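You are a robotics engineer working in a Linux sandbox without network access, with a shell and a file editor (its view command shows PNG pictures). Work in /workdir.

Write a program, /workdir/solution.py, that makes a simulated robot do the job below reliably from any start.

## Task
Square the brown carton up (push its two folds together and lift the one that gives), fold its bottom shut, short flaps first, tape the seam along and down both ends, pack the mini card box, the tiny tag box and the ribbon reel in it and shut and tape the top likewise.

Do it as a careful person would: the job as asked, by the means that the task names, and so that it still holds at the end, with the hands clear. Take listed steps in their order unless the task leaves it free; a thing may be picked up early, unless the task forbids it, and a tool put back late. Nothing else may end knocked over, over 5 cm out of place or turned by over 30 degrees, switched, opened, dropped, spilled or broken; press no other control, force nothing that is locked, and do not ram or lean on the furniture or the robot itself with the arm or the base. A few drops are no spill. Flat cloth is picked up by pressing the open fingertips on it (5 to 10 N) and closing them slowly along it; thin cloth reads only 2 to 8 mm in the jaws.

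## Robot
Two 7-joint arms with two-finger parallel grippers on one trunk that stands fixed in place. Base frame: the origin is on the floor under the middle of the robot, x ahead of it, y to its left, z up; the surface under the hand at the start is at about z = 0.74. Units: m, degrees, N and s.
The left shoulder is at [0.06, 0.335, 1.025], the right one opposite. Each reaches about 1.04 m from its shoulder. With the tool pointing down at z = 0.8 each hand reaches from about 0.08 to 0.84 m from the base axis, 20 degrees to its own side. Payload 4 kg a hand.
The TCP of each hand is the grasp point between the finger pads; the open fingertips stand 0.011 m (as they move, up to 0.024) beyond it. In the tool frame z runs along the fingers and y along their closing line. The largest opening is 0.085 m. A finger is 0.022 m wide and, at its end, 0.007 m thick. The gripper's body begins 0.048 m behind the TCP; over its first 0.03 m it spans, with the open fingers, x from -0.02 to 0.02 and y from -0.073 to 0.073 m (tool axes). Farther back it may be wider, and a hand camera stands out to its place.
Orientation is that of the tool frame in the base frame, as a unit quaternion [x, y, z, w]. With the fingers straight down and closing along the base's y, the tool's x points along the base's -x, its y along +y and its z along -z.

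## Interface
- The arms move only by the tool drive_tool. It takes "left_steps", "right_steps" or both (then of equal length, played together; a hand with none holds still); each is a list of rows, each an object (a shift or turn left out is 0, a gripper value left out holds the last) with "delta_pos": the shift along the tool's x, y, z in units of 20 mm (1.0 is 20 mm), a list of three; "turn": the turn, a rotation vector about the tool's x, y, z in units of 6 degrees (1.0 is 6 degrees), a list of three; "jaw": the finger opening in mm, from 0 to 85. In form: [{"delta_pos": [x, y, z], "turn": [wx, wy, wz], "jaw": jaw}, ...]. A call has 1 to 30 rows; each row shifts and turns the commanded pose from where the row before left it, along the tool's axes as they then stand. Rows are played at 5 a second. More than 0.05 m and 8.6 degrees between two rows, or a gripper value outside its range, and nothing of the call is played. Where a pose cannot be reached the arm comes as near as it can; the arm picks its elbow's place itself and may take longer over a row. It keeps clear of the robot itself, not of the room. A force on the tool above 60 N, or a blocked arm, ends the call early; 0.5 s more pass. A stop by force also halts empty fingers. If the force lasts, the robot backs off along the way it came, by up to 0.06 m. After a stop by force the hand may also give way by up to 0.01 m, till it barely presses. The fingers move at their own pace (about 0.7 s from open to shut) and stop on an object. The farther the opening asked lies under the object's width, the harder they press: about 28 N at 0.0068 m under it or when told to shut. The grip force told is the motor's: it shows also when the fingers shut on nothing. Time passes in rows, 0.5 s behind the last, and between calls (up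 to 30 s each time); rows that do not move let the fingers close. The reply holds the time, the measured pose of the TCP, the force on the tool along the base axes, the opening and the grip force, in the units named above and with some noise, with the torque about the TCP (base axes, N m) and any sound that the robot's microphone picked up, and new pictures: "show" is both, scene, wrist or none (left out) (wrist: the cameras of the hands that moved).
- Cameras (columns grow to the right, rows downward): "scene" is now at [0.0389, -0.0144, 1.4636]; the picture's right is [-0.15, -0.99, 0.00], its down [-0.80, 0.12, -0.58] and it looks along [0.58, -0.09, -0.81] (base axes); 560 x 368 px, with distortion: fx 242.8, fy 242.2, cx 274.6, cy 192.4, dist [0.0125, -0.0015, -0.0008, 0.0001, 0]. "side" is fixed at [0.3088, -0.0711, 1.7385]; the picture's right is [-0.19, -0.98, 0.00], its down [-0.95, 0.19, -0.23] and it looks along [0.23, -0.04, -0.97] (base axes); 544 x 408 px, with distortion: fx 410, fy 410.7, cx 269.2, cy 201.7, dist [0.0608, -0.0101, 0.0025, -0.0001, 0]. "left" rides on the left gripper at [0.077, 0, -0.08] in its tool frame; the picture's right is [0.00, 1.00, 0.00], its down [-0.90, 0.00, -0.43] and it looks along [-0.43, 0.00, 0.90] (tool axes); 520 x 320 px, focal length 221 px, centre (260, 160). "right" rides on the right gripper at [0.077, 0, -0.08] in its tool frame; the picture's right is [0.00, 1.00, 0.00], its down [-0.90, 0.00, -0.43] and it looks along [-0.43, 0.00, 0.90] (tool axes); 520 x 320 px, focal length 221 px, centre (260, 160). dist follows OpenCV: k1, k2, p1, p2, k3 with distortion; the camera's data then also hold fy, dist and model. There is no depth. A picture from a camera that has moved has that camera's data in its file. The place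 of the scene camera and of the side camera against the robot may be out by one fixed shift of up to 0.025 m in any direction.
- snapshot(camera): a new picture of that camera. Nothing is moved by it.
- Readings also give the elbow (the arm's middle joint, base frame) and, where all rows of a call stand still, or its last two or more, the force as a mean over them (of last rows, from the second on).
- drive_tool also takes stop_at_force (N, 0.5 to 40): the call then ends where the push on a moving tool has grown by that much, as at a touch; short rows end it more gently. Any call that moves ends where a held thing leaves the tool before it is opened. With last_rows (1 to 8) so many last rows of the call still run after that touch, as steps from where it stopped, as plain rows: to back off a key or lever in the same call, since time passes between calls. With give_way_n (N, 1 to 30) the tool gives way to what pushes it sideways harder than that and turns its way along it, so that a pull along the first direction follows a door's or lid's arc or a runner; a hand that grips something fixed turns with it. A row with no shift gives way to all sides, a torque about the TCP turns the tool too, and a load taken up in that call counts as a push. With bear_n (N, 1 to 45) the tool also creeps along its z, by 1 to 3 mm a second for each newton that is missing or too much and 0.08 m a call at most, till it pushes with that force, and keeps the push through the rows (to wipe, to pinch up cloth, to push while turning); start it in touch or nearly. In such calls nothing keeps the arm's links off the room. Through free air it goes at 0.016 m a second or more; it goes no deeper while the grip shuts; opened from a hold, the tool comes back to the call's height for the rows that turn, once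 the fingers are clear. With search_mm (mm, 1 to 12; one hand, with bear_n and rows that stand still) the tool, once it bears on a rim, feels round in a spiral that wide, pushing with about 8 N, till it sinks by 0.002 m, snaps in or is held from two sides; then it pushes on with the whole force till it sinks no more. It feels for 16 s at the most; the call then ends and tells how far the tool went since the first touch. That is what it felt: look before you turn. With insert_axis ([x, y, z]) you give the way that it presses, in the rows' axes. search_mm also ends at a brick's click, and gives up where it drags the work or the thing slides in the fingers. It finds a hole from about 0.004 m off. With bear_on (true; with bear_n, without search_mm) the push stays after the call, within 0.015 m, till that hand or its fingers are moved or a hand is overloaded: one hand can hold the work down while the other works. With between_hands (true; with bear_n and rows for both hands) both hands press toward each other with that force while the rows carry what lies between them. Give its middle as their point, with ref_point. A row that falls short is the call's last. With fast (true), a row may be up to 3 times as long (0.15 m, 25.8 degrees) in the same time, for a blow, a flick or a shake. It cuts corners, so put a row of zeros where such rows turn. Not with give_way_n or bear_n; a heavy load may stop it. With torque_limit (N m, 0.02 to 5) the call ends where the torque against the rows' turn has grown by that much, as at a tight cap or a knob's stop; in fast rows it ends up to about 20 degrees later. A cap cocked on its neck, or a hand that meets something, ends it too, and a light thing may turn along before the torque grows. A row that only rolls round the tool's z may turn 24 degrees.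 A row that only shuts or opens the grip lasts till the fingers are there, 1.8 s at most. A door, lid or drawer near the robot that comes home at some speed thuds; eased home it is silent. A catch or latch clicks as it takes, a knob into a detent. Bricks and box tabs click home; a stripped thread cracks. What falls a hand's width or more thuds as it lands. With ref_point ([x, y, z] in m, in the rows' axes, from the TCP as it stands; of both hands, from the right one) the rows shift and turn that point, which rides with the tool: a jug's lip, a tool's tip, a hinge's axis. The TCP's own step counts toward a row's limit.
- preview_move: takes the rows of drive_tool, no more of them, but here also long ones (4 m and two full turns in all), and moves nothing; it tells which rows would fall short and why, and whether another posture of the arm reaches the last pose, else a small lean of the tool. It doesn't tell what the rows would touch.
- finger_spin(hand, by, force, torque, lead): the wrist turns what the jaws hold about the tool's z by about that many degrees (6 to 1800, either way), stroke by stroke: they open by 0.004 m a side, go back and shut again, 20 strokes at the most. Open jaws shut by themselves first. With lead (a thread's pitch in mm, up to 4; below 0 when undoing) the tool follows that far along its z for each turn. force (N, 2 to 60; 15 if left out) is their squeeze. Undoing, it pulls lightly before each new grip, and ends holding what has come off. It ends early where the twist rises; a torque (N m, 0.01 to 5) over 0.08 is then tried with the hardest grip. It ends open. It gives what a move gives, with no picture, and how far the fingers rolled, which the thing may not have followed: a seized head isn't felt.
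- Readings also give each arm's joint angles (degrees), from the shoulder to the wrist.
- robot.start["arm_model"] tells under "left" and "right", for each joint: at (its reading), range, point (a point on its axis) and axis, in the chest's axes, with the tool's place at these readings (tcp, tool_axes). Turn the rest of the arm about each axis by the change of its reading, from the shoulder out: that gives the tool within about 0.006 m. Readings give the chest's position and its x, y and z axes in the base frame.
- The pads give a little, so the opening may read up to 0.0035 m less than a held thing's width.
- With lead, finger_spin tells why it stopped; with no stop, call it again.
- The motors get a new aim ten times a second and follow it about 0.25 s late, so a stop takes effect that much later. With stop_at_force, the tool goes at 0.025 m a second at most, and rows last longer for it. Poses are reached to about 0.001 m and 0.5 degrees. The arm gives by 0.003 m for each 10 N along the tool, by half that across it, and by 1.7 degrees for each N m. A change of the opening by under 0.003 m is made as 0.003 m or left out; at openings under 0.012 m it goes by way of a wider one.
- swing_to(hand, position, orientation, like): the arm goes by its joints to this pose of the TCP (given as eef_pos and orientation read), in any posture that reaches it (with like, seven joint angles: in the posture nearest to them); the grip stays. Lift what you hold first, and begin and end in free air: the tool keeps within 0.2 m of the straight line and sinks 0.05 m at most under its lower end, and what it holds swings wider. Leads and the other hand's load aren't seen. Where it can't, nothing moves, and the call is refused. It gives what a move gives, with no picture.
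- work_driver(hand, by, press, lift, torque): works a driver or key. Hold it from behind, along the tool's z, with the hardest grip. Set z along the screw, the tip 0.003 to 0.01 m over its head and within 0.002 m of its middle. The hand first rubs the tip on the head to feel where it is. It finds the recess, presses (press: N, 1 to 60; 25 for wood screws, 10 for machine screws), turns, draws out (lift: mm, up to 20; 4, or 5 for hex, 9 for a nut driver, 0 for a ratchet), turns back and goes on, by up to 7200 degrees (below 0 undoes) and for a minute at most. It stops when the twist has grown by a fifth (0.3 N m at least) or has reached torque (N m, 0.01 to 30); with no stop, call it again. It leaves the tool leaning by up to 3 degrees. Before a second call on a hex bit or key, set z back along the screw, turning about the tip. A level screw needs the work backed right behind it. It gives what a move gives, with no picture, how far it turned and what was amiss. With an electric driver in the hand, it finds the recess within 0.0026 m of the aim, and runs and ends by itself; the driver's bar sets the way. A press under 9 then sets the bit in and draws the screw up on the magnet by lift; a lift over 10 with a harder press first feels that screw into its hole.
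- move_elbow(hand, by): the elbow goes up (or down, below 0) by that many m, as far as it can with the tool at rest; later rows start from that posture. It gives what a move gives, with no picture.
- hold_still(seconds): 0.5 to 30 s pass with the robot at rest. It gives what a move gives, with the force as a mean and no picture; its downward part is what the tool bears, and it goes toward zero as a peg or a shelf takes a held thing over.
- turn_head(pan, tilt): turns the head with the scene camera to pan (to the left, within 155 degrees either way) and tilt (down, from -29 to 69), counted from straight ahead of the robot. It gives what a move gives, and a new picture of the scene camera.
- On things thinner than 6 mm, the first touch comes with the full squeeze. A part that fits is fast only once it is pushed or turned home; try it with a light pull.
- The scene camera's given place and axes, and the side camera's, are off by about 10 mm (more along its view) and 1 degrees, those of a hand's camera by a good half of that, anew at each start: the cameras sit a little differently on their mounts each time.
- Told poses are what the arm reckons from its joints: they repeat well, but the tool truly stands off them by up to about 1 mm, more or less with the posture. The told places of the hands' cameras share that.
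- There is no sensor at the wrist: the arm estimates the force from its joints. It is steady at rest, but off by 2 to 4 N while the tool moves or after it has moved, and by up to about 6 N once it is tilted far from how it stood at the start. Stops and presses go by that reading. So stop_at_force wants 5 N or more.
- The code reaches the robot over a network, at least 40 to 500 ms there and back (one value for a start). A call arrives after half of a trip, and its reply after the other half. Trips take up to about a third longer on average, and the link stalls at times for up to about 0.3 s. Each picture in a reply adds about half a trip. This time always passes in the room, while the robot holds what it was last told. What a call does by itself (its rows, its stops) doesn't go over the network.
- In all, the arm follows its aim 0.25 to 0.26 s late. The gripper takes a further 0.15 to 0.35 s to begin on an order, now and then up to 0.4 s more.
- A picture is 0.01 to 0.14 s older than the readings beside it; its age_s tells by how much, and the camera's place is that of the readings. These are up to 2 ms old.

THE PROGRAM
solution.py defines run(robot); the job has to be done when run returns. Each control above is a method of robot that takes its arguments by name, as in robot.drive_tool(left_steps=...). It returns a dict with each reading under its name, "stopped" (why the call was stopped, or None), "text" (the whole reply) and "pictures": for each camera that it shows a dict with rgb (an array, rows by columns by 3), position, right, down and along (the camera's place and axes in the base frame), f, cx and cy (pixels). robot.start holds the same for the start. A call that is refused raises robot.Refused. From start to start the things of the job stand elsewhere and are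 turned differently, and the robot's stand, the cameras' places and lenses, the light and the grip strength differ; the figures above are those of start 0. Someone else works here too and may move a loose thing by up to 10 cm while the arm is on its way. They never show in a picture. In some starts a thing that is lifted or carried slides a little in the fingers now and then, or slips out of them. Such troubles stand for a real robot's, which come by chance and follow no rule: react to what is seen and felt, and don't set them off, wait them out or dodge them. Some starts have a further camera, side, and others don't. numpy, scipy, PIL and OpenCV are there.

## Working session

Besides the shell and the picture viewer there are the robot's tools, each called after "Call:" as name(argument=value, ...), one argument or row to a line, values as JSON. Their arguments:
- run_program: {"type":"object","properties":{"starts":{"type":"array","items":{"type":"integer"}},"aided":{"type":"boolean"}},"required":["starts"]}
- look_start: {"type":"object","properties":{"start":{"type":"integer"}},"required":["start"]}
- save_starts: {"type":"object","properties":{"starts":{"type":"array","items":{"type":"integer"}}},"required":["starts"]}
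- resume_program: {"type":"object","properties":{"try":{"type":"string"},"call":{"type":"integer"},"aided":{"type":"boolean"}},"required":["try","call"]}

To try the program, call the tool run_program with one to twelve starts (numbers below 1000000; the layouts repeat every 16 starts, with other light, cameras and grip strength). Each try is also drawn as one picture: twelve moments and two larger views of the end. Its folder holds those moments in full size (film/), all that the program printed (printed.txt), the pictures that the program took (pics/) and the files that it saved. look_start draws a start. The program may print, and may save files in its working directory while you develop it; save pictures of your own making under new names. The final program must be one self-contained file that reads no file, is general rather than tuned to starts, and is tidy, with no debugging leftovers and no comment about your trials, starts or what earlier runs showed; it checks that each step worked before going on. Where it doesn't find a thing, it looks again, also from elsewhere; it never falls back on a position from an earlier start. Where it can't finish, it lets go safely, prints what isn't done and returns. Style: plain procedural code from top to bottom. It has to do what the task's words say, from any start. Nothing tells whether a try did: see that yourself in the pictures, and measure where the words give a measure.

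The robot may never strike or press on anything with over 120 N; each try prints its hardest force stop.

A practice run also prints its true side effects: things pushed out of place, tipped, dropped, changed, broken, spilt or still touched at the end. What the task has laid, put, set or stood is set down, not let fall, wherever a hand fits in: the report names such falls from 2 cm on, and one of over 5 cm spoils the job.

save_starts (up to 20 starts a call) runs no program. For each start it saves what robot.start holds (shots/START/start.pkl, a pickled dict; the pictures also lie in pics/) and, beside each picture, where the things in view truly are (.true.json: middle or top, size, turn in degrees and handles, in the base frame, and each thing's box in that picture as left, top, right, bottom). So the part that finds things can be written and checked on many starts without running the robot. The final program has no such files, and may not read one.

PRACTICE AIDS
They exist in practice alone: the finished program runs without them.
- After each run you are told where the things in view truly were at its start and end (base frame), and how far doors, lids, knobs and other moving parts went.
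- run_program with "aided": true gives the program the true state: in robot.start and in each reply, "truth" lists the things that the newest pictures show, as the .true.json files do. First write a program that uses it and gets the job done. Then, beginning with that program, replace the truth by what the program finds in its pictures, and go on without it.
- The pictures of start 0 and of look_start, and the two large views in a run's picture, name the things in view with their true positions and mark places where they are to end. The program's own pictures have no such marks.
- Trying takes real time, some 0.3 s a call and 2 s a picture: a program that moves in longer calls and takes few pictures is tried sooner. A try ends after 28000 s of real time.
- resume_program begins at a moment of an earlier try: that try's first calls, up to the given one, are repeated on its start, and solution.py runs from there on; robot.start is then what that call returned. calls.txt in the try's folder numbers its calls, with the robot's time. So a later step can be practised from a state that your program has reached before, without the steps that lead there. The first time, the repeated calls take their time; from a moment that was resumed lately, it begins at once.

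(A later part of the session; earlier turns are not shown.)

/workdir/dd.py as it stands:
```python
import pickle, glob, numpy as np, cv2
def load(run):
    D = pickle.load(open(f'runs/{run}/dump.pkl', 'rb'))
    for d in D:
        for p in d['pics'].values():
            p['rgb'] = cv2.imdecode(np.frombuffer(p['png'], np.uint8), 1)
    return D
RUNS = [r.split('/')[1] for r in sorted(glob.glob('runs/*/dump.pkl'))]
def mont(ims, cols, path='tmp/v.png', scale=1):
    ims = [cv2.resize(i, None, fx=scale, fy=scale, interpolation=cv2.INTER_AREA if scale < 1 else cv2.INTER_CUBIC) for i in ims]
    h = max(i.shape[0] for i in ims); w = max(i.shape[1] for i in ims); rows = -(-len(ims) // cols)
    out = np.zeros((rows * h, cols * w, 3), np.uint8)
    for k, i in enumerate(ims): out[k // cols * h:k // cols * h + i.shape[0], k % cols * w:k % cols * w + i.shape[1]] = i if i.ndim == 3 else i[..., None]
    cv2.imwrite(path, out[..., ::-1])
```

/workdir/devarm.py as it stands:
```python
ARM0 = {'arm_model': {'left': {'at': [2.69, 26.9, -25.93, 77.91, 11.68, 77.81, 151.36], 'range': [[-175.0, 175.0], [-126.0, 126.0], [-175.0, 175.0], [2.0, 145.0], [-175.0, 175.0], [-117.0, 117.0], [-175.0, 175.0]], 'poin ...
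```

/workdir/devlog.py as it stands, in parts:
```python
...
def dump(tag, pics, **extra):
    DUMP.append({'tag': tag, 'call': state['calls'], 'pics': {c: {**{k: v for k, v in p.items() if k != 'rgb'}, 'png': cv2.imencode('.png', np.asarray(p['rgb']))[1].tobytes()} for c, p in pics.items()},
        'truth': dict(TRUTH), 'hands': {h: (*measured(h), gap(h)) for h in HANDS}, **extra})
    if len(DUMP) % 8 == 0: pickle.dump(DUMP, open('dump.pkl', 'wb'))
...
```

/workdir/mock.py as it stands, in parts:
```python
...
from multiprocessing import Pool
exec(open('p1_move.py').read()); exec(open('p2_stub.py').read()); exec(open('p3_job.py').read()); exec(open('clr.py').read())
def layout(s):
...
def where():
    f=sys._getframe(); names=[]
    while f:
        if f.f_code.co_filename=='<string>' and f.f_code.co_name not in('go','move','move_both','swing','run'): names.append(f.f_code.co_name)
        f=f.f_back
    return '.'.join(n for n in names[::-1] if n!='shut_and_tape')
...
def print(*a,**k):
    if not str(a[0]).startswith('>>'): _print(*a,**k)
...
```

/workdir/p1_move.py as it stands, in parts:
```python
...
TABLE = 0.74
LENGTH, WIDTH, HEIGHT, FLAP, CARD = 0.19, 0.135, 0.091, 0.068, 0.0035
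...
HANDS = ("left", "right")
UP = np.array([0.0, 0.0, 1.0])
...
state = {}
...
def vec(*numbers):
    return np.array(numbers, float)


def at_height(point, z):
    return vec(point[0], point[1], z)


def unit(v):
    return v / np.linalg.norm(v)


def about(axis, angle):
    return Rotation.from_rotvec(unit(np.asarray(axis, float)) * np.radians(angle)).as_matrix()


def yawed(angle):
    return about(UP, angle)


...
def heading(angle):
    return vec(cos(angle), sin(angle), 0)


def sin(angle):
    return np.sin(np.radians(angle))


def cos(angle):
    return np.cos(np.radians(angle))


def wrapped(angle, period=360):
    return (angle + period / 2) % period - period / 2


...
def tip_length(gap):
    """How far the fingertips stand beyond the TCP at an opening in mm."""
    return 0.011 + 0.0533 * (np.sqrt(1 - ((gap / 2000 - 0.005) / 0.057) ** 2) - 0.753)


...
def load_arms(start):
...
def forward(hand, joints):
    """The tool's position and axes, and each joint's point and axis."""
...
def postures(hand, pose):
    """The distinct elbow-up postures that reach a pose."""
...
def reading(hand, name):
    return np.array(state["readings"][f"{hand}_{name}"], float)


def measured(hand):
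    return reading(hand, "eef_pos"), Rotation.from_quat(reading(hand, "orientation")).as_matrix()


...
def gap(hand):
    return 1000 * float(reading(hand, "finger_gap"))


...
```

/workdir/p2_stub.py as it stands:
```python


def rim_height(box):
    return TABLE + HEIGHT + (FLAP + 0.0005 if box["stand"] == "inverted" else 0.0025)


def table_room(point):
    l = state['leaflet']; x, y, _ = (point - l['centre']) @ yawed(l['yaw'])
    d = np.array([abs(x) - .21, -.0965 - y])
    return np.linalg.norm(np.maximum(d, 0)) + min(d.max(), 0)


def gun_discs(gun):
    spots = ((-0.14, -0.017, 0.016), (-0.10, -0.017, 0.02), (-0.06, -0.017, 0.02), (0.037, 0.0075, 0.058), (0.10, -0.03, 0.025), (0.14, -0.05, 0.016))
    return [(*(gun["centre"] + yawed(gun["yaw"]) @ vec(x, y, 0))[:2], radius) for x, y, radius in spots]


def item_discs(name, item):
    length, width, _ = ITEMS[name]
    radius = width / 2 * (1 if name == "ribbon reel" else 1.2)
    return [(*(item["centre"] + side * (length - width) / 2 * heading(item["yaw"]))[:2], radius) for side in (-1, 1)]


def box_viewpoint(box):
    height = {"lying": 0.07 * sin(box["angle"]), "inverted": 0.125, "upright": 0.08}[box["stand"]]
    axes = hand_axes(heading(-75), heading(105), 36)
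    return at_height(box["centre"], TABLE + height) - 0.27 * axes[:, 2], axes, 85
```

```bash
cd /workdir; sed -n 200,214p runs/043_start106/calls.txt | cut -c1-260; grep -n 'def put_gun_back' -A9 runs/043_start106/solution.py; grep -n 'def gun_rest' -A4 runs/043_start106/solution.py; ls runs/043_start106/film; grep -n 'g0.0\|STOP\|TEXT' runs/038_start105/log.txt | cut -c1-200 | head
```

```text
200 596.0 s drive_tool
201 599.4 s drive_tool
202 601.4 s drive_tool
203 603.1 s drive_tool
204 605.1 s drive_tool
205 609.1 s drive_tool
206 611.0 s drive_tool
207 612.5 s drive_tool
208 618.3 s drive_tool
209 623.3 s drive_tool
210 624.8 s drive_tool
211 626.0 s drive_tool
212 628.5 s drive_tool
213 629.7 s drive_tool
214 635.9 s swing_to
772:def put_gun_back():
773-    grasp = state["gun home"]
774-    rising = gun_rising(grasp)
775-    move("right", gun_rest(), gun_rest(80), shifted(rising[-1], 0.15 * UP), shifted(rising[-1], 0.04 * UP), step=0.03, turn=6)
776-    move("right", *rising[::-1], shifted(grasp, 0.002 * UP), step=0.008)
777-    set_jaws("right", 50)
778-    move("right", shifted(grasp, 0.12 * UP))
779-
780-
781-def lay_tape(box):
734:def gun_rest(slant=33):
735-    """Where the gun hangs between table and carton, with the fingers slanting down to it."""
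736-    return vec(0.42, -0.44, 1.12), gun_axes(185, 0) @ pitched(-slant) @ yawed(180) @ DOWN
737-
738-
00_0s.png
01_29s.png
02_72s.png
03_114s.png
04_184s.png
05_307s.png
06_388s.png
07_513s.png
08_618s.png
09_740s.png
10_801s.png
11_850s.png
31: #39 t84 .set_jaws:284 l [0.549 0.091 0.902] e [0 1 0] 0.2 F [1 0 0] T [-0.1  0.2 -0.1] g0.0 q [ 21  26  -7 111  11  15  -9]
32: #41 t88 park.reach:331 l [0.36  0.3   1.091] e [ 0 -1  1] 0.4 F [ 0  0 -1] T [-0.2 -0.   0. ] g0.0 q [ -2  -1  -7 100   0  81  40]
39: #50 t113 .take_gun:716 r [ 0.42 -0.42  1.12] e [0 0 0] 0.2 F [-2  3 -2] T [ 0.3 -0.2 -0.4] g0.0 q [-68  47 -30  88 -47 108 -49]
40: #51 t115 .take_gun:718 r [ 0.42  -0.42   1.121] e [0 0 1] 0.3 F [-5  3  1] T [ 0.1  0.6 -0.6] g0.0 q [-72  84 -51 101 -56 103 -42]
41: #52 t118 .take_gun:719 r [ 0.42  -0.421  1.12 ] e [ 0 -1  0] 0.2 F [0 1 1] T [-0.   0.  -0.2] g0.0 q [-76  53 -46  88 -41 100 -57]
```

```bash
cd /workdir; grep '>>' runs/038_start105/log.txt | cut -c1-260; sed -n 33,45p runs/038_start105/log.txt | cut -c1-200; python3 - <<'E'
import cv2
from dd import mont
ims=[cv2.imread(f'runs/043_start106/film/{n}')[...,::-1] for n in ('07_513s.png','08_618s.png','09_740s.png')]
import glob
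ims+= [cv2.imread(f)[...,::-1] for f in sorted(glob.glob('runs/038_start105/film/*'))[-3:]]
print([i.shape for i in ims]); mont(ims,3,scale=0.75)
E
```

```text
>> flat {'yaw': -74.0, 'stand': 'lying', 'centre': array([ 0.604 , -0.1828,  0.    ]), 'angle': 2, 'z': np.float64(0.7461057160274188), 'roll': np.float64(-5.684341886080802e-14)} card [0.732, 0.092, 0.756] y111 t0 | tag [0.433, 0.109, 0.754] y42 t0 | reel [0.
>> #30 t68 box lying [ 0.604 -0.183] z0.746 y-74 a2.0 d [0. 0.] 0 
>> item card [0.732, 0.092, 0.756] y111 t0 | tag [0.433, 0.109, 0.754] y42 t0 | reel [0.613, 0.058, 0.753] y65 t0 | tape [0.559, -0.508, 0.769] y15 t0
>> item card [0.732, 0.092, 0.756] y111 t0 | tag [0.433, 0.109, 0.754] y42 t0 | reel [0.613, 0.058, 0.753] y65 t0 | tape [0.559, -0.508, 0.769] y15 t0
>> item card [0.732, 0.092, 0.756] y111 t0 | tag [0.433, 0.109, 0.754] y42 t0 | reel [0.613, 0.058, 0.753] y65 t0 | tape [0.559, -0.508, 0.769] y15 t0
>> gun [0.559, -0.508, 0.769] 15.0
>> ERROR Traceback (most recent call last):
>> END real 129 s card [0.732, 0.092, 0.756] y111 t0 | tag [0.433, 0.109, 0.754] y42 t0 | reel [0.613, 0.058, 0.753] y65 t0 | tape [0.528, -0.558, 0.769] y-28 t0 
 #42 t91 take_gun.find_gun.reach:331 r [ 0.504 -0.488  0.962] e [1 1 0] 0.1 F [-1  1  0] T [-0.1 -0.1 -0. ] g85.3 q [-48  20 -37 106  20  42 -18]
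>> gun [0.559, -0.508, 0.769] 15.0
 #44 t95 take_gun.reach:331 r [ 0.524 -0.534  0.842] e [0 1 0] 0.2 F [-1  1  0] T [-0.1 -0.2  0. ] g50.4 q [-46  46 -39  90  32  56  13]
 #45 t99 .take_gun:708 r [ 0.525 -0.534  0.772] e [0 0 0] 0.2 F [0 0 0] T [ 0.  -0.   0.1] g50.4 q [-44  51 -34  92  36  48  10]
 #46 t100 take_gun.set_jaws:284 r [ 0.524 -0.534  0.772] e [0 0 0] 0.2 F [-1  0  2] T [0.  0.2 0.1] g22.1 q [-44  51 -34  92  36  48  10]
 #48 t104 .take_gun:715 r [ 0.524 -0.535  0.892] e [0 0 0] 0.1 F [-2  0 -4] T [-0.2  0.1 -0.1] g22.1 q [-47  42 -40  86  29  63  16]
 #50 t113 .take_gun:716 r [ 0.42 -0.42  1.12] e [0 0 0] 0.2 F [-2  3 -2] T [ 0.3 -0.2 -0.4] g0.0 q [-68  47 -30  88 -47 108 -49]
 #51 t115 .take_gun:718 r [ 0.42  -0.42   1.121] e [0 0 1] 0.3 F [-5  3  1] T [ 0.1  0.6 -0.6] g0.0 q [-72  84 -51 101 -56 103 -42]
 #52 t118 .take_gun:719 r [ 0.42  -0.421  1.12 ] e [ 0 -1  0] 0.2 F [0 1 1] T [-0.   0.  -0.2] g0.0 q [-76  53 -46  88 -41 100 -57]
>> ERROR Traceback (most recent call last):
  File "solution.py", line 1009, in run
    try: _run(robot)
         ~~~~^^^^^^^
[(400, 640, 3), (400, 640, 3), (400, 640, 3), (400, 640, 3), (400, 640, 3), (400, 640, 3)]
```

View /workdir/tmp/v.png

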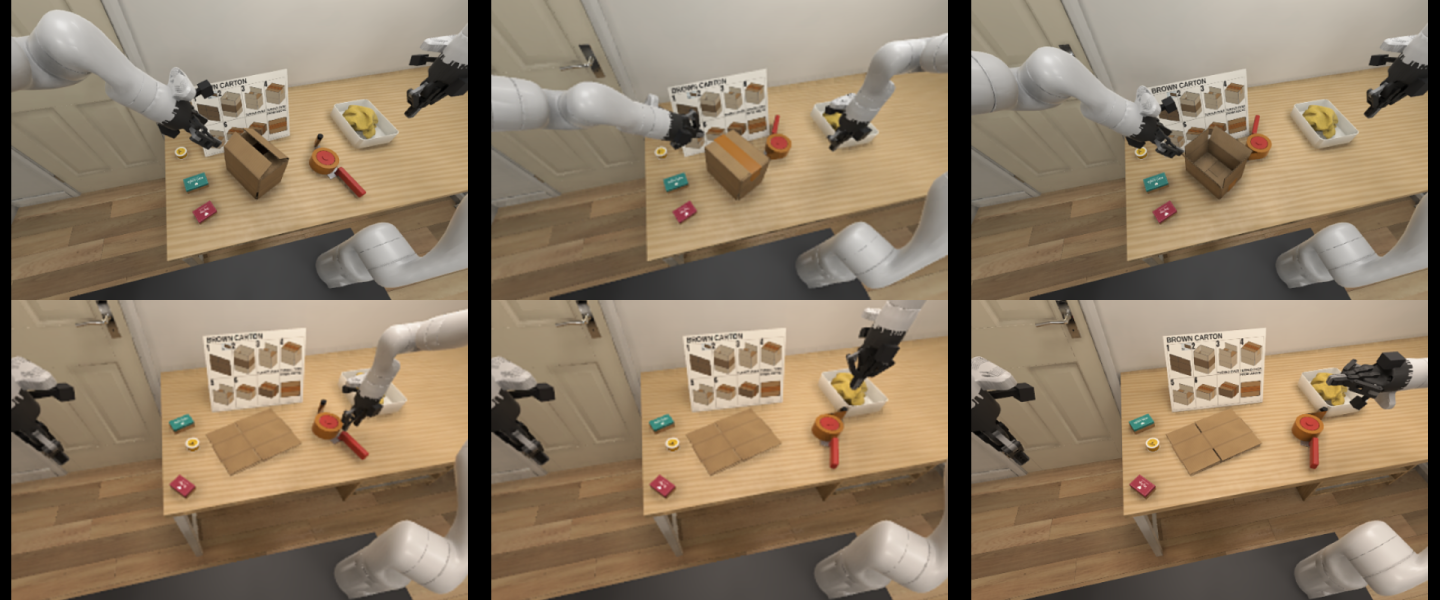

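```bash
cd /workdir; python3 - <<'E'
import pickle, json, numpy as np
from dd import *
for s in range(16):
    st=pickle.load(open(f'shots/{s}/start.pkl','rb'))
    print(s, ' | '.join('%s %s f%.0f %s %s'%(c[0:2],p['rgb'].shape[:2],p['f'],p.get('model','-'),np.round(p.get('dist',[0])[:2],3)) for c,p in st['pictures'].items()), st['head pan, tilt'] if 'head pan, tilt' in st else '', np.round(st['pictures']['scene']['position'],2))
for r in RUNS:
    D=load(r)
    if D and 'brown carton' in D[0]['truth'] and D[0]['tag'] in('survey','start'):
        t=D[0]['truth']; print(r, t['brown carton']['foot_top_z'], [ (c,p['rgb'].shape[:2],p['f'],p.get('model','-')) for d in D[:8] for c,p in d['pics'].items()][0:7:3])
print(st.keys())
E
```

```text
0 sc (368, 560) f243 radial [ 0.012 -0.002] | ri (320, 520) f221 - [0] | le (320, 520) f221 - [0] | si (408, 544) f410 radial [ 0.061 -0.01 ] [-8.6, 54.4] [ 0.04 -0.01  1.46]
1 sc (368, 560) f261 radial [ 0.012 -0.002] | ri (320, 520) f221 - [0] | le (320, 520) f221 - [0] | si (408, 544) f429 radial [ 0.061 -0.01 ] [-1.6, 56.5] [ 0.04 -0.    1.46]
2 sc (368, 560) f241 radial [ 0.012 -0.002] | ri (320, 520) f221 - [0] | le (320, 520) f221 - [0] | si (408, 544) f470 radial [ 0.061 -0.01 ] [-8.1, 60.6] [ 0.03 -0.01  1.45]
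3 sc (368, 560) f288 radial [ 0.012 -0.002] | ri (320, 520) f221 - [0] | le (320, 520) f221 - [0] | si (408, 544) f441 radial [ 0.061 -0.01 ] [-4.4, 53.5] [ 0.04 -0.01  1.47]
4 sc (368, 560) f253 radial [ 0.012 -0.002] | ri (320, 520) f221 - [0] | le (320, 520) f221 - [0] | si (408, 544) f488 radial [ 0.061 -0.01 ] [-13.1, 60.2] [ 0.03 -0.02  1.45]
5 sc (368, 560) f301 radial [ 0.012 -0.002] | ri (320, 520) f221 - [0] | le (320, 520) f221 - [0] | si (408, 544) f488 radial [ 0.061 -0.01 ] [-9.0, 56.1] [ 0.04 -0.01  1.46]
6 sc (368, 560) f257 radial [ 0.012 -0.002] | ri (320, 520) f221 - [0] | le (320, 520) f221 - [0] | si (408, 544) f431 radial [ 0.061 -0.01 ] [-7.4, 56.8] [ 0.04 -0.01  1.46]
7 sc (368, 560) f265 radial [ 0.012 -0.002] | ri (320, 520) f221 - [0] | le (320, 520) f221 - [0] | si (408, 544) f500 radial [ 0.061 -0.01 ] [-1.9, 61.4] [ 0.03 -0.    1.45]
8 sc (368, 560) f228 radial [ 0.012 -0.002] | ri (320, 520) f221 - [0] | le (320, 520) f221 - [0] | si (408, 544) f542 radial [ 0.061 -0.01 ] [30.4, 60.4] [0.02 0.04 1.45]
9 sc (368, 560) f270 radial [ 0.012 -0.002] | ri (320, 520) f221 - [0] | le (320, 520) f221 - [0] | si (408, 544) f465 radial [ 0.061 -0.01 ] [2.2, 53.2] [0.04 0.   1.47]
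10 sc (368, 560) f258 radial [ 0.012 -0.002] | ri (320, 520) f221 - [0] | le (320, 520) f221 - [0] | si (408, 544) f499 radial [ 0.061 -0.01 ] [-9.3, 59.8] [ 0.03 -0.01  1.45]
11 sc (368, 560) f225 radial [ 0.012 -0.002] | ri (320, 520) f221 - [0] | le (320, 520) f221 - [0] | si (408, 544) f542 radial [ 0.061 -0.01 ] [-14.1, 55.4] [ 0.04 -0.02  1.46]
12 sc (368, 560) f220 radial [ 0.012 -0.002] | ri (320, 520) f221 - [0] | le (320, 520) f221 - [0] | si (408, 544) f455 radial [ 0.061 -0.01 ] [-4.1, 58.3] [ 0.03 -0.01  1.46]
13 sc (368, 560) f270 radial [ 0.012 -0.002] | ri (320, 520) f221 - [0] | le (320, 520) f221 - [0] | si (408, 544) f542 radial [ 0.061 -0.01 ] [-21.9, 55.2] [ 0.03 -0.04  1.46]
14 sc (368, 560) f279 radial [ 0.012 -0.002] | ri (320, 520) f221 - [0] | le (320, 520) f221 - [0] | si (408, 544) f324 radial [ 0.061 -0.01 ] [-12.4, 60.2] [ 0.03 -0.02  1.45]
15 sc (368, 560) f266 radial [ 0.012 -0.002] | ri (320, 520) f221 - [0] | le (320, 520) f221 - [0] | si (408, 544) f459 radial [ 0.061 -0.01 ] [-13.5, 59.9] [ 0.03 -0.02  1.45]
029_start0 [0.74, 0.743] [('scene', (368, 560), 242.8, 'radial'), ('left', (320, 520), 220.9, '-'), ('right', (320, 520), 220.9, '-')]
029_start10 [0.74, 0.743] [('scene', (368, 560), 257.6, 'radial'), ('left', (320, 520), 220.9, '-'), ('right', (320, 520), 220.9, '-')]
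029_start12 [0.74, 0.743] [('scene', (368, 560), 219.9, 'radial'), ('left', (320, 520), 220.9, '-'), ('right', (320, 520), 220.9, '-')]
030_start0 [0.74, 0.743] [('scene', (368, 560), 242.8, 'radial'), ('left', (320, 520), 220.9, '-'), ('right', (320, 520), 220.9, '-')]
030_start10 [0.74, 0.743] [('scene', (368, 560), 257.6, 'radial'), ('left', (320, 520), 220.9, '-'), ('right', (320, 520), 220.9, '-')]
030_start12 [0.74, 0.743] [('scene', (368, 560), 219.9, 'radial'), ('left', (320, 520), 220.9, '-'), ('right', (320, 520), 220.9, '-')]
038_start101 [0.74, 0.743] [('scene', (368, 560), 228.4, 'radial'), ('side', (408, 544), 416.6, 'radial'), ('left', (320, 520), 220.9, '-')]
038_start102 [0.74, 0.743] [('scene', (368, 560), 215.3, 'radial'), ('side', (408, 544), 446.0, 'radial'), ('left', (320, 520), 220.9, '-')]
038_start103 [0.74, 0.743] [('scene', (368, 560), 242.3, 'radial'), ('side', (408, 544), 476.5, 'radial'), ('left', (320, 520), 220.9, '-')]
038_start104 [0.74, 0.743] [('scene', (368, 560), 225.7, 'radial'), ('side', (408, 544), 415.1, 'radial'), ('left', (320, 520), 220.9, '-')]
038_start105 [0.74, 0.743] [('scene', (368, 560), 281.4, 'radial'), ('side', (408, 544), 486.4, 'radial'), ('left', (320, 520), 220.9, '-')]
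038_start110 [0.74, 0.743] [('scene', (368, 560), 292.6, 'radial'), ('side', (408, 544), 485.5, 'radial'), ('left', (320, 520), 220.9, '-')]
038_start115 [0.74, 0.743] [('scene', (368, 560), 298.9, 'radial'), ('side', (408, 544), 530.3, 'radial'), ('left', (320, 520), 220.9, '-')]
040_start101 [0.74, 0.743] [('scene', (368, 560), 228.4, 'radial'), ('left', (320, 520), 220.9, '-'), ('right', (320, 520), 220.9, '-')]
040_start103 [0.74, 0.743] [('scene', (368, 560), 242.3, 'radial'), ('left', (320, 520), 220.9, '-'), ('right', (320, 520), 220.9, '-')]
040_start106 [0.74, 0.743] [('scene', (368, 560), 244.5, 'radial'), ('left', (320, 520), 220.9, '-'), ('right', (320, 520), 220.9, '-')]
043_start101 [0.74, 0.743] [('scene', (368, 560), 228.4, 'radial'), ('left', (320, 520), 220.9, '-'), ('right', (320, 520), 220.9, '-')]
043_start103 [0.74, 0.743] [('scene', (368, 560), 242.3, 'radial'), ('left', (320, 520), 220.9, '-'), ('right', (320, 520), 220.9, '-')]
043_start106 [0.74, 0.743] [('scene', (368, 560), 244.5, 'radial'), ('left', (320, 520), 220.9, '-'), ('right', (320, 520), 220.9, '-')]
dict_keys(['stopped', 'text', 'time', 'left_eef_pos', 'left_orientation', 'left_force', 'left_ft_torque', 'left_finger_gap', 'left_gripper_force', 'left_joint angles', 'left_elbow', 'right_eef_pos', 'right_orientation', 'right_force', 'right_ft_torque', 'right_finger_gap', 'right_gripper_force', 'right_joint angles', 'right_elbow', 'chest position', 'chest axes', 'head pan, tilt', 'pictures', 'arm_model'])
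```

```bash
cd /workdir; cat > v1.py <<'E'


# ---------------------------------------------------------------- pictures

def look(*cameras):
    return [prepared(camera, state["robot"].snapshot(camera=camera)["pictures"][camera]) for camera in cameras]


def prepared(camera, picture):
    """A view: the picture without its distortion, where it shows the robot itself, and its lines by direction."""
    lens = np.array([[picture["f"], 0, picture["cx"]], [0, picture.get("fy", picture["f"]), picture["cy"]], [0, 0, 1]])
    rgb = np.asarray(picture["rgb"], np.uint8)
    if "dist" in picture:
        rgb = cv2.undistort(rgb, lens, vec(*picture["dist"]))
    view = {"camera": camera, "rgb": rgb, "lens": lens, "position": vec(*picture["position"]),
            "axes": Rotation.from_matrix(np.array([picture[name] for name in ("right", "down", "along")]).T).as_matrix()}
    hidden = np.pad((rgb.max(axis=2) == 0)[3:-3, 3:-3], 3, constant_values=True).astype(np.uint8)
    position, axes = camera_pose(view)
    for centre, radius in robot_balls():
        depth = (centre - position) @ axes[:, 2]
        if depth > radius + 0.01:
            rim = centre + radius * np.array([axes @ heading(angle) for angle in range(0, 360, 30)])
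            cv2.fillConvexPoly(hidden, project(view, rim).clip(-2000, 2000).round().astype(np.int32), 1)
    view["open"] = cv2.dilate(hidden, np.ones((5, 5))) == 0
    view["lines"] = line_maps(rgb) * view["open"]
    view["near lines"] = np.array([cv2.GaussianBlur(cv2.dilate(lines, np.ones((3, 3))), (0, 0), 1) for lines in view["lines"]])
    view["near lines"] -= view["near lines"].mean(axis=0)
    return view


def robot_balls():
    """Balls (centre, radius) that cover both arms and hands."""
    balls = []
    for hand in HANDS:
        (tcp, axes), half = measured(hand), gap(hand) / 2000
        reach_out = tip_length(gap(hand))
        rods = [((0, 0, -0.085), (0, 0, -0.15), 0.042), ((0, 0, -0.15), (0, 0, -0.31), 0.05),
                ((0.085, 0, -0.11), (-0.04, 0, -0.11), 0.028)]
        for side in (-1, 1):
            pad, knuckle = side * (half + 0.006), side * (0.5 * half + 0.034)
            rods += [((0, pad, reach_out - 0.008), (0, pad, reach_out - 0.04), 0.013),
                     ((0, pad, reach_out - 0.045), (0, knuckle, -0.06), 0.018), ((0, knuckle, -0.06), (0, 0, -0.09), 0.022)]
        rods = [(tcp + axes @ a, tcp + axes @ b, radius) for a, b, radius in rods]
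        joints = forward(hand, reading(hand, "joint angles"))[2]
        rods += [(joints[1], joints[3], 0.06), (joints[3], joints[5], 0.056)]
        for a, b, radius in rods:
            balls += [(centre, radius) for centre in np.linspace(a, b, 2 + int(2 * np.linalg.norm(b - a) / radius))]
    return balls


def line_maps(rgb):
    """For each of DIRECTIONS normals, how clearly a step or a thin line runs through each pixel (0 to 1)."""
    shades = np.log(rgb.astype(np.float32) + 12) @ np.float32([[0.33, 1.2, 0.5], [0.33, -1.2, 0.5], [0.33, 0, -1.0]])
    y, x = np.mgrid[-8:9, -8:9]
    maps = []
    for angle in np.arange(DIRECTIONS) * 180 / DIRECTIONS:
        across, along = (x * cos(angle) + y * sin(angle)) / 1.1, (y * cos(angle) - x * sin(angle)) / 3.0
        bell = np.exp(-(across ** 2 + along ** 2) / 2)
        bell /= bell.sum()
        ridge = bell * (across ** 2 - (bell * across ** 2).sum())
        step, line = (cv2.filter2D(shades, -1, kernel) for kernel in (bell * across, 0.75 * ridge))
        maps.append(np.sqrt((step ** 2 + line ** 2).sum(axis=2)))
    maps = np.array(maps)
    return maps / (maps + 0.02 + 2 * np.median(maps))


def camera_pose(view, mounts=None):
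    mount = {**state["mounts"], **(mounts or {})}[view["camera"]]
    return view["position"] + view["axes"] @ mount[:3], view["axes"] @ Rotation.from_rotvec(mount[3:]).as_matrix()


def project(view, points, mounts=None):
    position, axes = camera_pose(view, mounts)
    local = (points - position) @ axes
    return local[..., :2] / np.maximum(local[..., 2:], 0.005) * view["lens"].diagonal()[:2] + view["lens"][:2, 2]


def unproject(view, pixels, z):
    """The points at a height that some pixels show."""
    position, axes = camera_pose(view)
    flat = (np.asarray(pixels) - view["lens"][:2, 2]) / view["lens"].diagonal()[:2]
    rays = flat @ axes[:, :2].T + axes[:, 2]
    return position + rays * (z - position[2]) / np.minimum(rays[..., 2:], -0.05)


def pixel_index(view, pixels):
    """Rows and columns of the nearest pixels; those outside the picture fall on its border."""
    height, width = view["open"].shape
    return (pixels[..., 1] + 0.5).clip(0, height - 1).astype(int), (pixels[..., 0] + 0.5).clip(0, width - 1).astype(int)


# ---------------------------------------------------------------- shapes
# A shape is a list of convex prisms, each an array of its two end faces' corners.

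def prism(outline, thickness):
    return np.array([outline, outline + thickness])


def block(low, high):
    outline = np.array([(low[0], low[1], 0), (high[0], low[1], 0), (high[0], high[1], 0), (low[0], high[1], 0)])
    return prism(outline + low[2] * UP, (high[2] - low[2]) * UP)


def drum(centre, radius, low, high):
    return prism(at_height(centre, low) + radius * np.array([heading(angle) for angle in range(0, 360, 15)]), (high - low) * UP)


def placed(shape, position, axes):
    return [part @ axes.T + position for part in shape]


def carton_pose(box):
    """The middle of the walls, and axes with z toward the flaps that are being worked on."""
    if box["stand"] == "lying":
        return (at_height(box["centre"], TABLE + CARD + WIDTH / 2 * sin(box["angle"])), yawed(box["yaw"]) @ about((1, 0, 0), 90))
    return at_height(box["centre"], rim_height(box) - HEIGHT / 2), yawed(box["yaw"])


def carton_shape(box):
    """The four walls, and the upper and lower flaps; these come in the order near, far, left, right."""
    long, short = vec(LENGTH, 0, 0), WIDTH * heading(box["angle"])
    lower = 90 if box["stand"] == "upright" else 0
    shape = []
    for middle, side, sunk, folded in zip((long / 2, -long / 2, -short / 2, short / 2), (short, -short, long, -long),
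                                          (0.004, 0.004, 0, 0), box.get("flaps", (0, 0, 0, 0))):
        outward, top = np.cross(unit(side), UP), (HEIGHT / 2 - sunk) * UP
        shape.append(prism(middle + np.array([-side / 2 - top, side / 2 - top, side / 2 + top, top - side / 2]), CARD * outward))
        half = side / 2 - SLOT * unit(side)
        for up, angle in ((UP, folded), (-UP, lower)):
            tip = FLAP * (up * cos(angle) - outward * sin(angle))
            shape.append(prism(middle + top * up[2] + np.array([-half, half, half + tip, tip - half]),
                               CARD * (outward * cos(angle) + up * sin(angle))))
    return placed(shape, *carton_pose(box))


def faces_of(part):
    """The outward normals of a prism's sides and of its two ends, and a point of each."""
    sides = np.cross(np.roll(part[0], -1, axis=0) - part[0], part[1, 0] - part[0, 0])
    end = np.cross(part[0, 1] - part[0, 0], part[0, 2] - part[0, 1])
    normals, points = np.vstack([sides, end, end]), np.vstack([part[0], part[:, 0]])
    outward = np.sign(((points - part.mean(axis=(0, 1))) * normals).sum(axis=1))
    return normals * (outward / np.linalg.norm(normals, axis=1))[:, None], points


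def in_sight(shape, points, eye):
    """Which of the points no prism hides from the eye."""
    seen = np.ones(len(points), bool)
    for part in shape:
        normals, on_face = faces_of(part)
        height = ((eye - on_face) * normals).sum(axis=1) + 0.0003
        descent = (eye - points) @ normals.T
        crossing = height / np.where(descent == 0, 1e-9, descent)
        seen &= np.where(descent > 0, crossing, 0).max(axis=1) >= np.where(descent > 0, 1, crossing).min(axis=1).clip(max=1)
    return seen


def visible_edges(shape, view, spacing=5):
    """Points on the edges that a view shows, some pixels apart: each edge's two corners and the share between them."""
    eye, ends, first = camera_pose(view)[0], [], 0
    for part in shape:
        count = part.shape[1]
        normals, on_face = faces_of(part)
        facing = ((eye - on_face) * normals).sum(axis=1) > 0
        for i in range(count):
            following = (i + 1) % count
            ends += [(first + end * count + i, first + end * count + following)
                     for end in (0, 1) if facing[i] or facing[count + end]]
            if facing[i] != facing[following] or (facing[i] and count == 4):
                ends.append((first + following, first + count + following))
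        first += 2 * count
    corners, ends = corners_of(shape), np.array(ends)
    lengths = np.linalg.norm(np.diff(project(view, corners)[ends], axis=1)[:, 0], axis=1).clip(max=600)
    marks = np.arange(spacing / 2, lengths.sum(), spacing)
    edge = np.searchsorted(lengths.cumsum(), marks)
    ends, shares = ends[edge], 1 - (lengths.cumsum()[edge] - marks) / lengths[edge]
    seen = in_sight(shape, on_edges(corners, ends, shares), eye)
    return ends[seen], shares[seen]


def corners_of(shape):
    return np.vstack([part.reshape(-1, 3) for part in shape])


def on_edges(corners, ends, shares):
    return corners[..., ends[:, 0], :] * (1 - shares[:, None]) + corners[..., ends[:, 1], :] * shares[:, None]


def edge_pixels(view, corners, ends, shares, mounts=None):
    """Where points on edges lie in a picture, the edges' normals there, and the line maps that go with these."""
    pixels = project(view, on_edges(corners, ends, shares), mounts)
    run = project(view, on_edges(corners, ends, shares + 0.02), mounts) - pixels
    angle = np.arctan2(run[..., 0], -run[..., 1])
    return pixels, np.stack([np.cos(angle), np.sin(angle)], -1), np.round(angle / np.pi * DIRECTIONS).astype(int) % DIRECTIONS
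E
cat > vdev.py <<'E'
# offline harness for the vision code
import sys, pickle, json, time
import numpy as np
np.set_printoptions(precision=4, suppress=True, linewidth=200)
from dd import load, RUNS, mont
exec(open('p1_move.py').read()); DIRECTIONS=12; SLOT=0.002
exec(open('p2_stub.py').read()); exec(open('p3_job.py').read()); exec(open('devarm.py').read())
for f in ('v1.py','v2.py','v3.py'):
    try: src=open(f).read()
    except FileNotFoundError: continue
    exec(compile(src,f,'exec'))
load_arms(ARM0)
def reset(): state['mounts']={c:np.zeros(6) for c in ('left','right','scene','side')}
reset()
_post={}
def views_of(d, cams=None):
    r={}
    for h,(p,R,g) in d['hands'].items():
        q=d.get('joints',{}).get(h)
        if q is None:
            k=(h,tuple(p.round(2)),tuple(R.round(1).ravel()))
            if k not in _post:
                f=postures(h,(p,R)); _post[k]=max(f,key=lambda q:q[5]>0) if f else vec(*ARM0['arm_model'][h]['at'])
            q=_post[k]
        r.update({h+'_eef_pos':p,h+'_orientation':Rotation.from_matrix(R).as_quat(),h+'_finger_gap':g/1000,h+'_joint angles':q})
    state['readings']=r
    return [prepared(c,p) for c,p in d['pics'].items() if cams is None or c in cams]
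def overlay(view, shapes, scale=2, crop=None, mask=True, mounts=None):
    im=view['rgb'].copy()
    if mask: im[~view['open']]=(im[~view['open']]*.6+(0,0,90)).astype(np.uint8)
    im=cv2.resize(im,None,fx=scale,fy=scale,interpolation=cv2.INTER_CUBIC); allp=[]
    for shape,col in zip(shapes,((0,255,0),(255,0,255),(0,255,255))):
        p=edge_pixels(view,corners_of(shape),*visible_edges(shape,view,4),mounts)[0]; allp.append(p)
        for x,y in (p+.5)*scale-.5:
            if abs(x)<5e3 and abs(y)<5e3: cv2.circle(im,(int(x*4),int(y*4)),3,col,-1,cv2.LINE_AA,2)
    if crop=='auto':
        p=np.vstack(allp); lo=(p.min(0)-12).clip(0); hi=p.max(0)+12; crop=(*lo,*hi)
    if crop is not None: l,t,r,b=[int(c*scale) for c in crop]; im=im[t:b,l:r]
    return im
def tthing(d,n): t=d['truth'][n]; return {'centre':at_height(t['centre'],0),'yaw':t['yaw']}
def tflat(d):
    c=tthing(d,'brown carton'); return {'stand':'lying','centre':c['centre']+.0675*heading(c['yaw']),'yaw':c['yaw'],'angle':2.0}
E
python3 - <<'E'
exec(open('vdev.py').read())
D=load('043_start106'); ims=[]
for k in (2,5):
    t=time.time(); v=views_of(D[k])[0]; print(time.time()-t); ims.append(overlay(v,[carton_shape(tflat(D[0]))],1.4))
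v=views_of(D[15]); b=dict(D[15]['true'],flaps=(90,90,0,0))
ims+=[overlay(x,[carton_shape(b)],1.3) for x in v]
mont(ims,2)
E
```

```text
0.737368106842041
0.73172926902771
```

View /workdir/tmp/v.png

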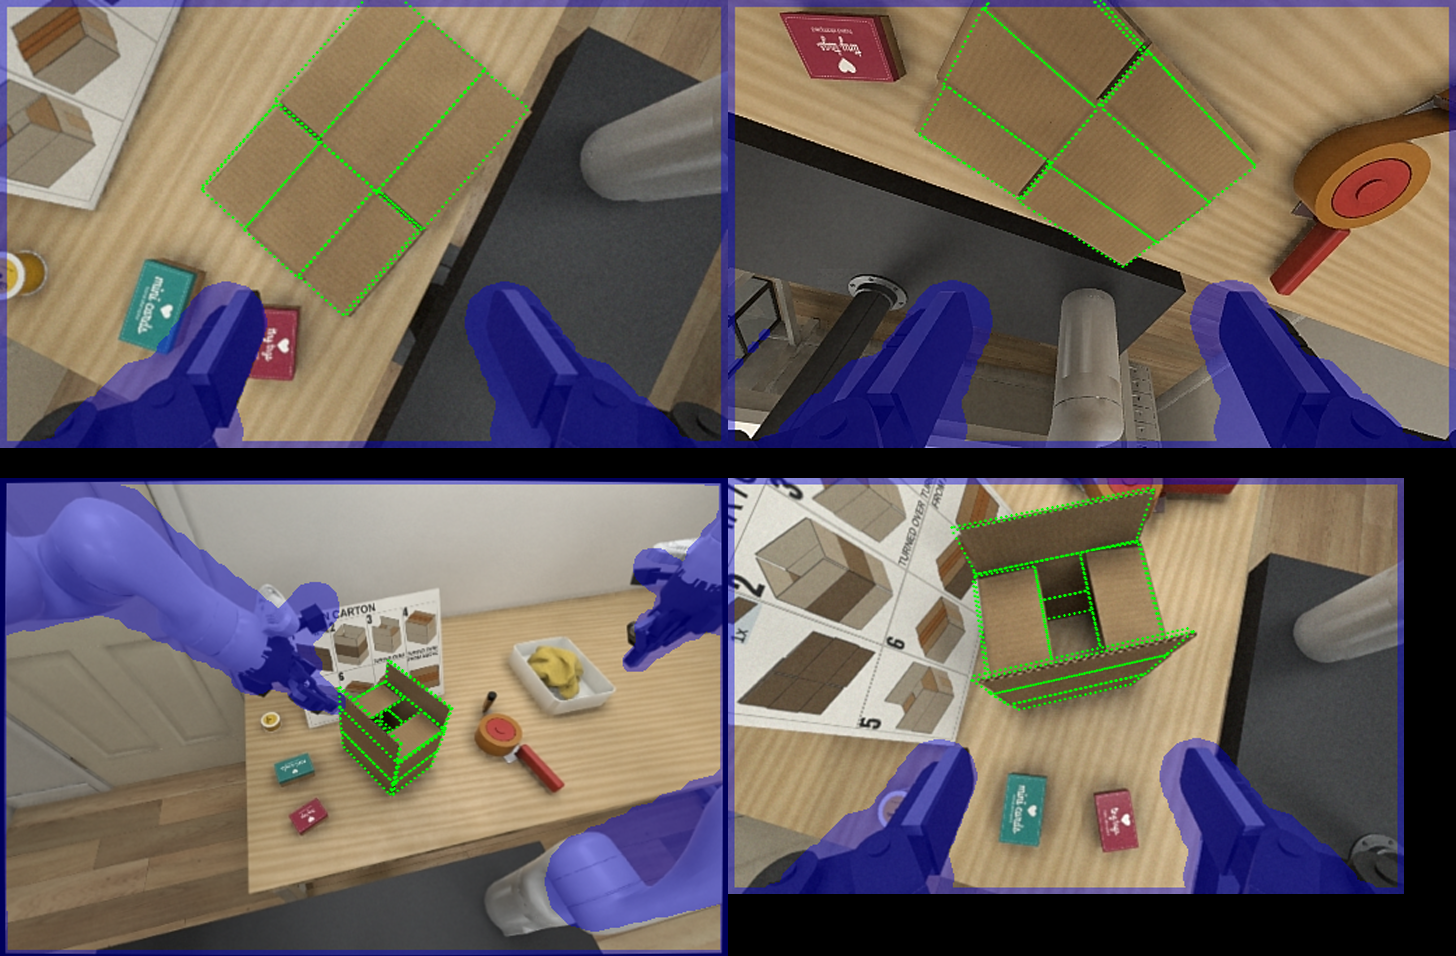

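```bash
cd /workdir; cat > v2.py <<'E'


# ---------------------------------------------------------------- fitting shapes to pictures

def evidence(shape, views, mounts=None):
    """The sum of line strengths along a shape's visible edges, and at how many points they were taken."""
    total, count = 0.0, 0
    for view in views:
        pixels, _, directions = edge_pixels(view, corners_of(shape), *visible_edges(shape, view), mounts)
        index = pixel_index(view, pixels)
        total, count = total + view["near lines"][(directions, *index)].sum(), count + view["open"][index].sum()
    return total, count


def search(shape_of, guess, views, reach_around, yaws, keep=3):
    """The places on a grid round a guess at which a shape's edges meet the most lines."""
    steps = np.arange(-round(reach_around / 0.004), round(reach_around / 0.004) + 1) * 0.004
    shifts = np.array([(x, y, 0) for x in steps for y in steps])
    scores = np.zeros((len(yaws), len(shifts)))
    for score, yaw in zip(scores, yaws):
        shape = shape_of({**guess, "yaw": yaw})
        for view in views:
            ends, shares = visible_edges(shape, view, 14)
            directions = edge_pixels(view, corners_of(shape), ends, shares)[2]
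            pixels = project(view, on_edges(corners_of(shape), ends, shares) + shifts[:, None])
            score += view["near lines"][(directions, *pixel_index(view, pixels))].sum(axis=1)
    found = []
    for _ in range(keep):
        turn, place = np.unravel_index(scores.argmax(), scores.shape)
        found.append({**guess, "centre": guess["centre"] + shifts[place], "yaw": yaws[turn]})
        scores[np.ix_(np.abs(wrapped(np.array(yaws) - yaws[turn])) < 8, np.abs(shifts - shifts[place]).max(axis=1) < 0.014)] = -9
    return found


def nearest_lines(view, pixels, normals, directions, spread):
    """How far along the normals the best line near each pixel lies, and how much it counts."""
    offsets = np.arange(-2 * spread - 1, 2 * spread + 1.1, 0.5)
    height, width = view["open"].shape
    probes = (pixels[:, None] + offsets[:, None] * normals[:, None]).clip(0, (width - 1, height - 1)).astype(np.float32)
    strength = cv2.remap(view["lines"].reshape(-1, width), probes[..., 0],
                         probes[..., 1] + np.float32(height * directions[:, None]), cv2.INTER_LINEAR)
    before, here, after = strength[:, :-2], strength[:, 1:-1], strength[:, 2:]
    peaks = here ** 2 * (here > before) * (here >= after) * np.exp(-(offsets[1:-1] / spread) ** 2 / 2)
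    best = (np.arange(len(pixels)), peaks.argmax(axis=1))
    fraction = (before - after)[best] / np.minimum((before - 2 * here + after)[best], -1e-6) / 2
    return offsets[1:-1][best[1]] + 0.5 * fraction.clip(-1, 1), peaks[best] * view["open"][pixel_index(view, pixels)]


def fit(shape_of, guess, leeway, views, spreads=(4, 3, 2, 1.5, 1.5)):
    """Draws a shape's edges onto the lines of the views, by the entries that leeway names and within about that much.

    An entry named after a camera is the error of its mount.
    """
    sizes = [np.size(guess[name]) for name in leeway]
    scales = np.hstack([np.resize(leeway[name], size) for name, size in zip(leeway, sizes)])

    def changed(change):
        parts = np.split(change * scales, np.cumsum(sizes)[:-1])
        return {**guess, **{name: guess[name] + part.reshape(np.shape(guess[name])) for name, part in zip(leeway, parts)}}

    change, nudges = np.zeros(len(scales)), 0.01 * np.eye(len(scales))
    for spread in spreads:
        thing, others = changed(change), [changed(change + nudge) for nudge in nudges]
        shape, other_corners = shape_of(thing), [corners_of(shape_of(other)) for other in others]
        matrix, pull = np.eye(len(scales)), -change
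        for view in views:
            edges = visible_edges(shape, view)
            if len(edges[0]) == 0:
                continue
            pixels, normals, directions = edge_pixels(view, corners_of(shape), *edges, thing)
            offsets, weights = nearest_lines(view, pixels, normals, directions, spread)
            slopes = np.array([((project(view, on_edges(corners, *edges), other) - pixels) * normals).sum(axis=1)
                               for corners, other in zip(other_corners, others)]) / 0.01
            matrix += (slopes * weights) @ slopes.T
            pull += 1.3 * (slopes * weights) @ offsets
        change += np.linalg.solve(matrix, pull)
    return changed(change)
E
cat > t1.py <<'E'
exec(open('vdev.py').read())
MOUNT=(.006,.006,.006,.01,.01,.01); SM=(.015,.015,.02,.02,.02,.02)
def calib(D):
    reset(); vs=[v for d in D if d['tag'] in('survey','calib') for v in views_of(d,('scene','left','right'))]
    s=[d for d in D if d['tag']=='survey'][0]; t=tflat(s); g=dict(t,**state['mounts'])
    g['centre']=t['centre']+(.003,-.003,0)
    # scene first: shift
    f=search(carton_shape,t,vs[:1],.04,[t['yaw']],1)[0]; g['scene']=np.r_[vs[0]['axes'].T@(t['centre']-f['centre']),0,0,0]
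    f=fit(carton_shape,g,{'centre':(.02,.02,0),'yaw':5,'left':MOUNT,'right':MOUNT,'scene':SM},vs,(6,6,4,4,3,2,2,1.5,1.5,1.5))
    return vs,t,f
if __name__=='__main__':
  M={}
  for r in RUNS:
    D=load(r)
    if sum(d['tag']=='calib' for d in D)<6 or r[:3] in('029','040'): continue
    t0=time.time(); vs,t,f=calib(D)
    print(r,'err mm',((f['centre']-t['centre'])[:2]*1000).round(1),'%.2f'%(f['yaw']-t['yaw']),*[' %s %s %s'%(c[0],(f[c][:3]*1000).round(1),np.degrees(f[c][3:]).round(2)) for c in('left','right','scene')],'%.0fs'%(time.time()-t0),flush=True)
    M[r[4:]]={c:f[c] for c in('left','right','scene')}
  pickle.dump(M,open('tmp/mounts.pkl','wb'))
E
python3 t1.py
```

```text
030_start0 err mm [ 0.7 -0.7] 1.32  l [-4.2 -2.3  8.4] [-0.81  0.5  -1.62]  r [2.3 3.6 5.5] [-0.08  0.46 -1.22]  s [  8.6 -30.2  24.5] [-0.02 -0.27 -1.12] 9s
030_start10 err mm [-0.3 -1. ] 1.35  l [2.8 3.1 0.7] [ 0.09  0.31 -0.52]  r [-1.8 -5.4  6.3] [-0.31  0.94 -0.99]  s [12.2  5.1  8.4] [-0.39  0.14 -0.19] 5s
030_start12 err mm [-0.9  0.9] -1.23  l [ 0.3 -5.6  8.1] [-0.7  -0.36 -0.04]  r [-4.5 -0.4  7.7] [-0.35 -0.31  0.96]  s [ 5.3 16.3 26.5] [0.17 0.   0.55] 7s
038_start101 err mm [-1.6  1.8] 1.20  l [-1.5 -6.6 -8.7] [ 0.23 -0.24 -0.79]  r [-10.7  -7.5  -2.7] [-0.51  1.26 -1.27]  s [27.6  6.   1.6] [-1.04  0.23 -0.63] 6s
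038_start102 err mm [ 0.1 -0.6] 0.41  l [ 1.7 -0.1 -4.6] [ 0.13  1.17 -0.36]  r [-0.4  3.8  5.9] [ 1.01  0.41 -0.13]  s [  6.8 -16.5  34.5] [-0.82  0.27 -1.17] 6s
038_start103 err mm [2.1 0.2] 1.65  l [-6.  -6.2  7.6] [-0.87  1.21 -0.69]  r [ 2.  -3.9  8.6] [-1.34  0.18 -2.06]  s [ -7.7 -18.5  14.4] [-0.81  0.47 -1.4 ] 6s
038_start104 err mm [-0.1  0.9] 0.33  l [ 6.9 -0.1 12.7] [-0.   -0.09 -0.99]  r [ 2.2 -2.   0.2] [-0.34  0.45 -0.68]  s [-16.1 -16.2  46.3] [-2.02  0.01 -0.47] 6s
038_start105 err mm [-0.4  0.1] 1.47  l [ 0.7 -9.9 -6.1] [-0.39 -0.08 -0.7 ]  r [-2.  -4.5  4.7] [-0.38  0.79 -1.13]  s [-30.6  20.7  14.4] [-0.03  0.26 -2.15] 7s
038_start110 err mm [ 1.3 -0.7] -1.00  l [-3.1  5.5  4. ] [-0.7   0.04  0.65]  r [ 1.3 -3.6 -0.8] [-0.71 -0.82  1.1 ]  s [-12.2  12.3  18. ] [0.87 0.48 0.74] 6s
038_start115 err mm [ 0.3 -0.6] 0.29  l [5.2 1.8 0.7] [-0.26  0.43 -0.1 ]  r [ 7.1 -3.4 15.9] [-0.52 -0.28 -0.86]  s [ 2.5  1.8 10.9] [0.29 0.78 0.14] 8s
043_start101 err mm [-1.1  1.2] 1.44  l [-2.8 -6.2 -7.2] [ 0.35 -0.01 -0.93]  r [-10.5   0.3  -1.4] [ 0.44  1.34 -1.35]  s [27.1  6.   2.1] [-1.06  0.31 -1.1 ] 6s
043_start103 err mm [2.  0.2] 1.60  l [-6.  -6.   7.6] [-0.84  1.18 -0.71]  r [ 1.8 -1.7  9.2] [-1.01  0.28 -2.24]  s [ -8.1 -16.5  14.2] [-0.66  0.51 -1.43] 6s
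043_start106 err mm [-0.6 -0.5] 1.87  l [-4.4 -6.5 -0.7] [-0.42  0.38 -1.11]  r [-0.4 -3.  15.6] [-0.56  0.46 -1.61]  s [ 0.5 -7.6  4.4] [-0.42  0.15  0.05] 6s
```

```bash
cd /workdir; python3 - <<'E'
exec(open('t1.py').read().split("if __name__")[0])
D=load('038_start103'); vs,t,f=calib(D); state['mounts']={c:f[c] for c in state['mounts']}
ims=[]
for k in (2,4):
    v=vs[k]; a=overlay(v,[carton_shape(f)],3,'auto',False); p=project(v,corners_of(carton_shape(f))); lo=(p.min(0)-12).clip(0); hi=p.max(0)+12
    b=overlay(v,[],3,(*lo,*hi),False); ims+=[a[:620,:720],b[:620,:720]]
mont(ims,2)
E
```

```text
(no output)
```

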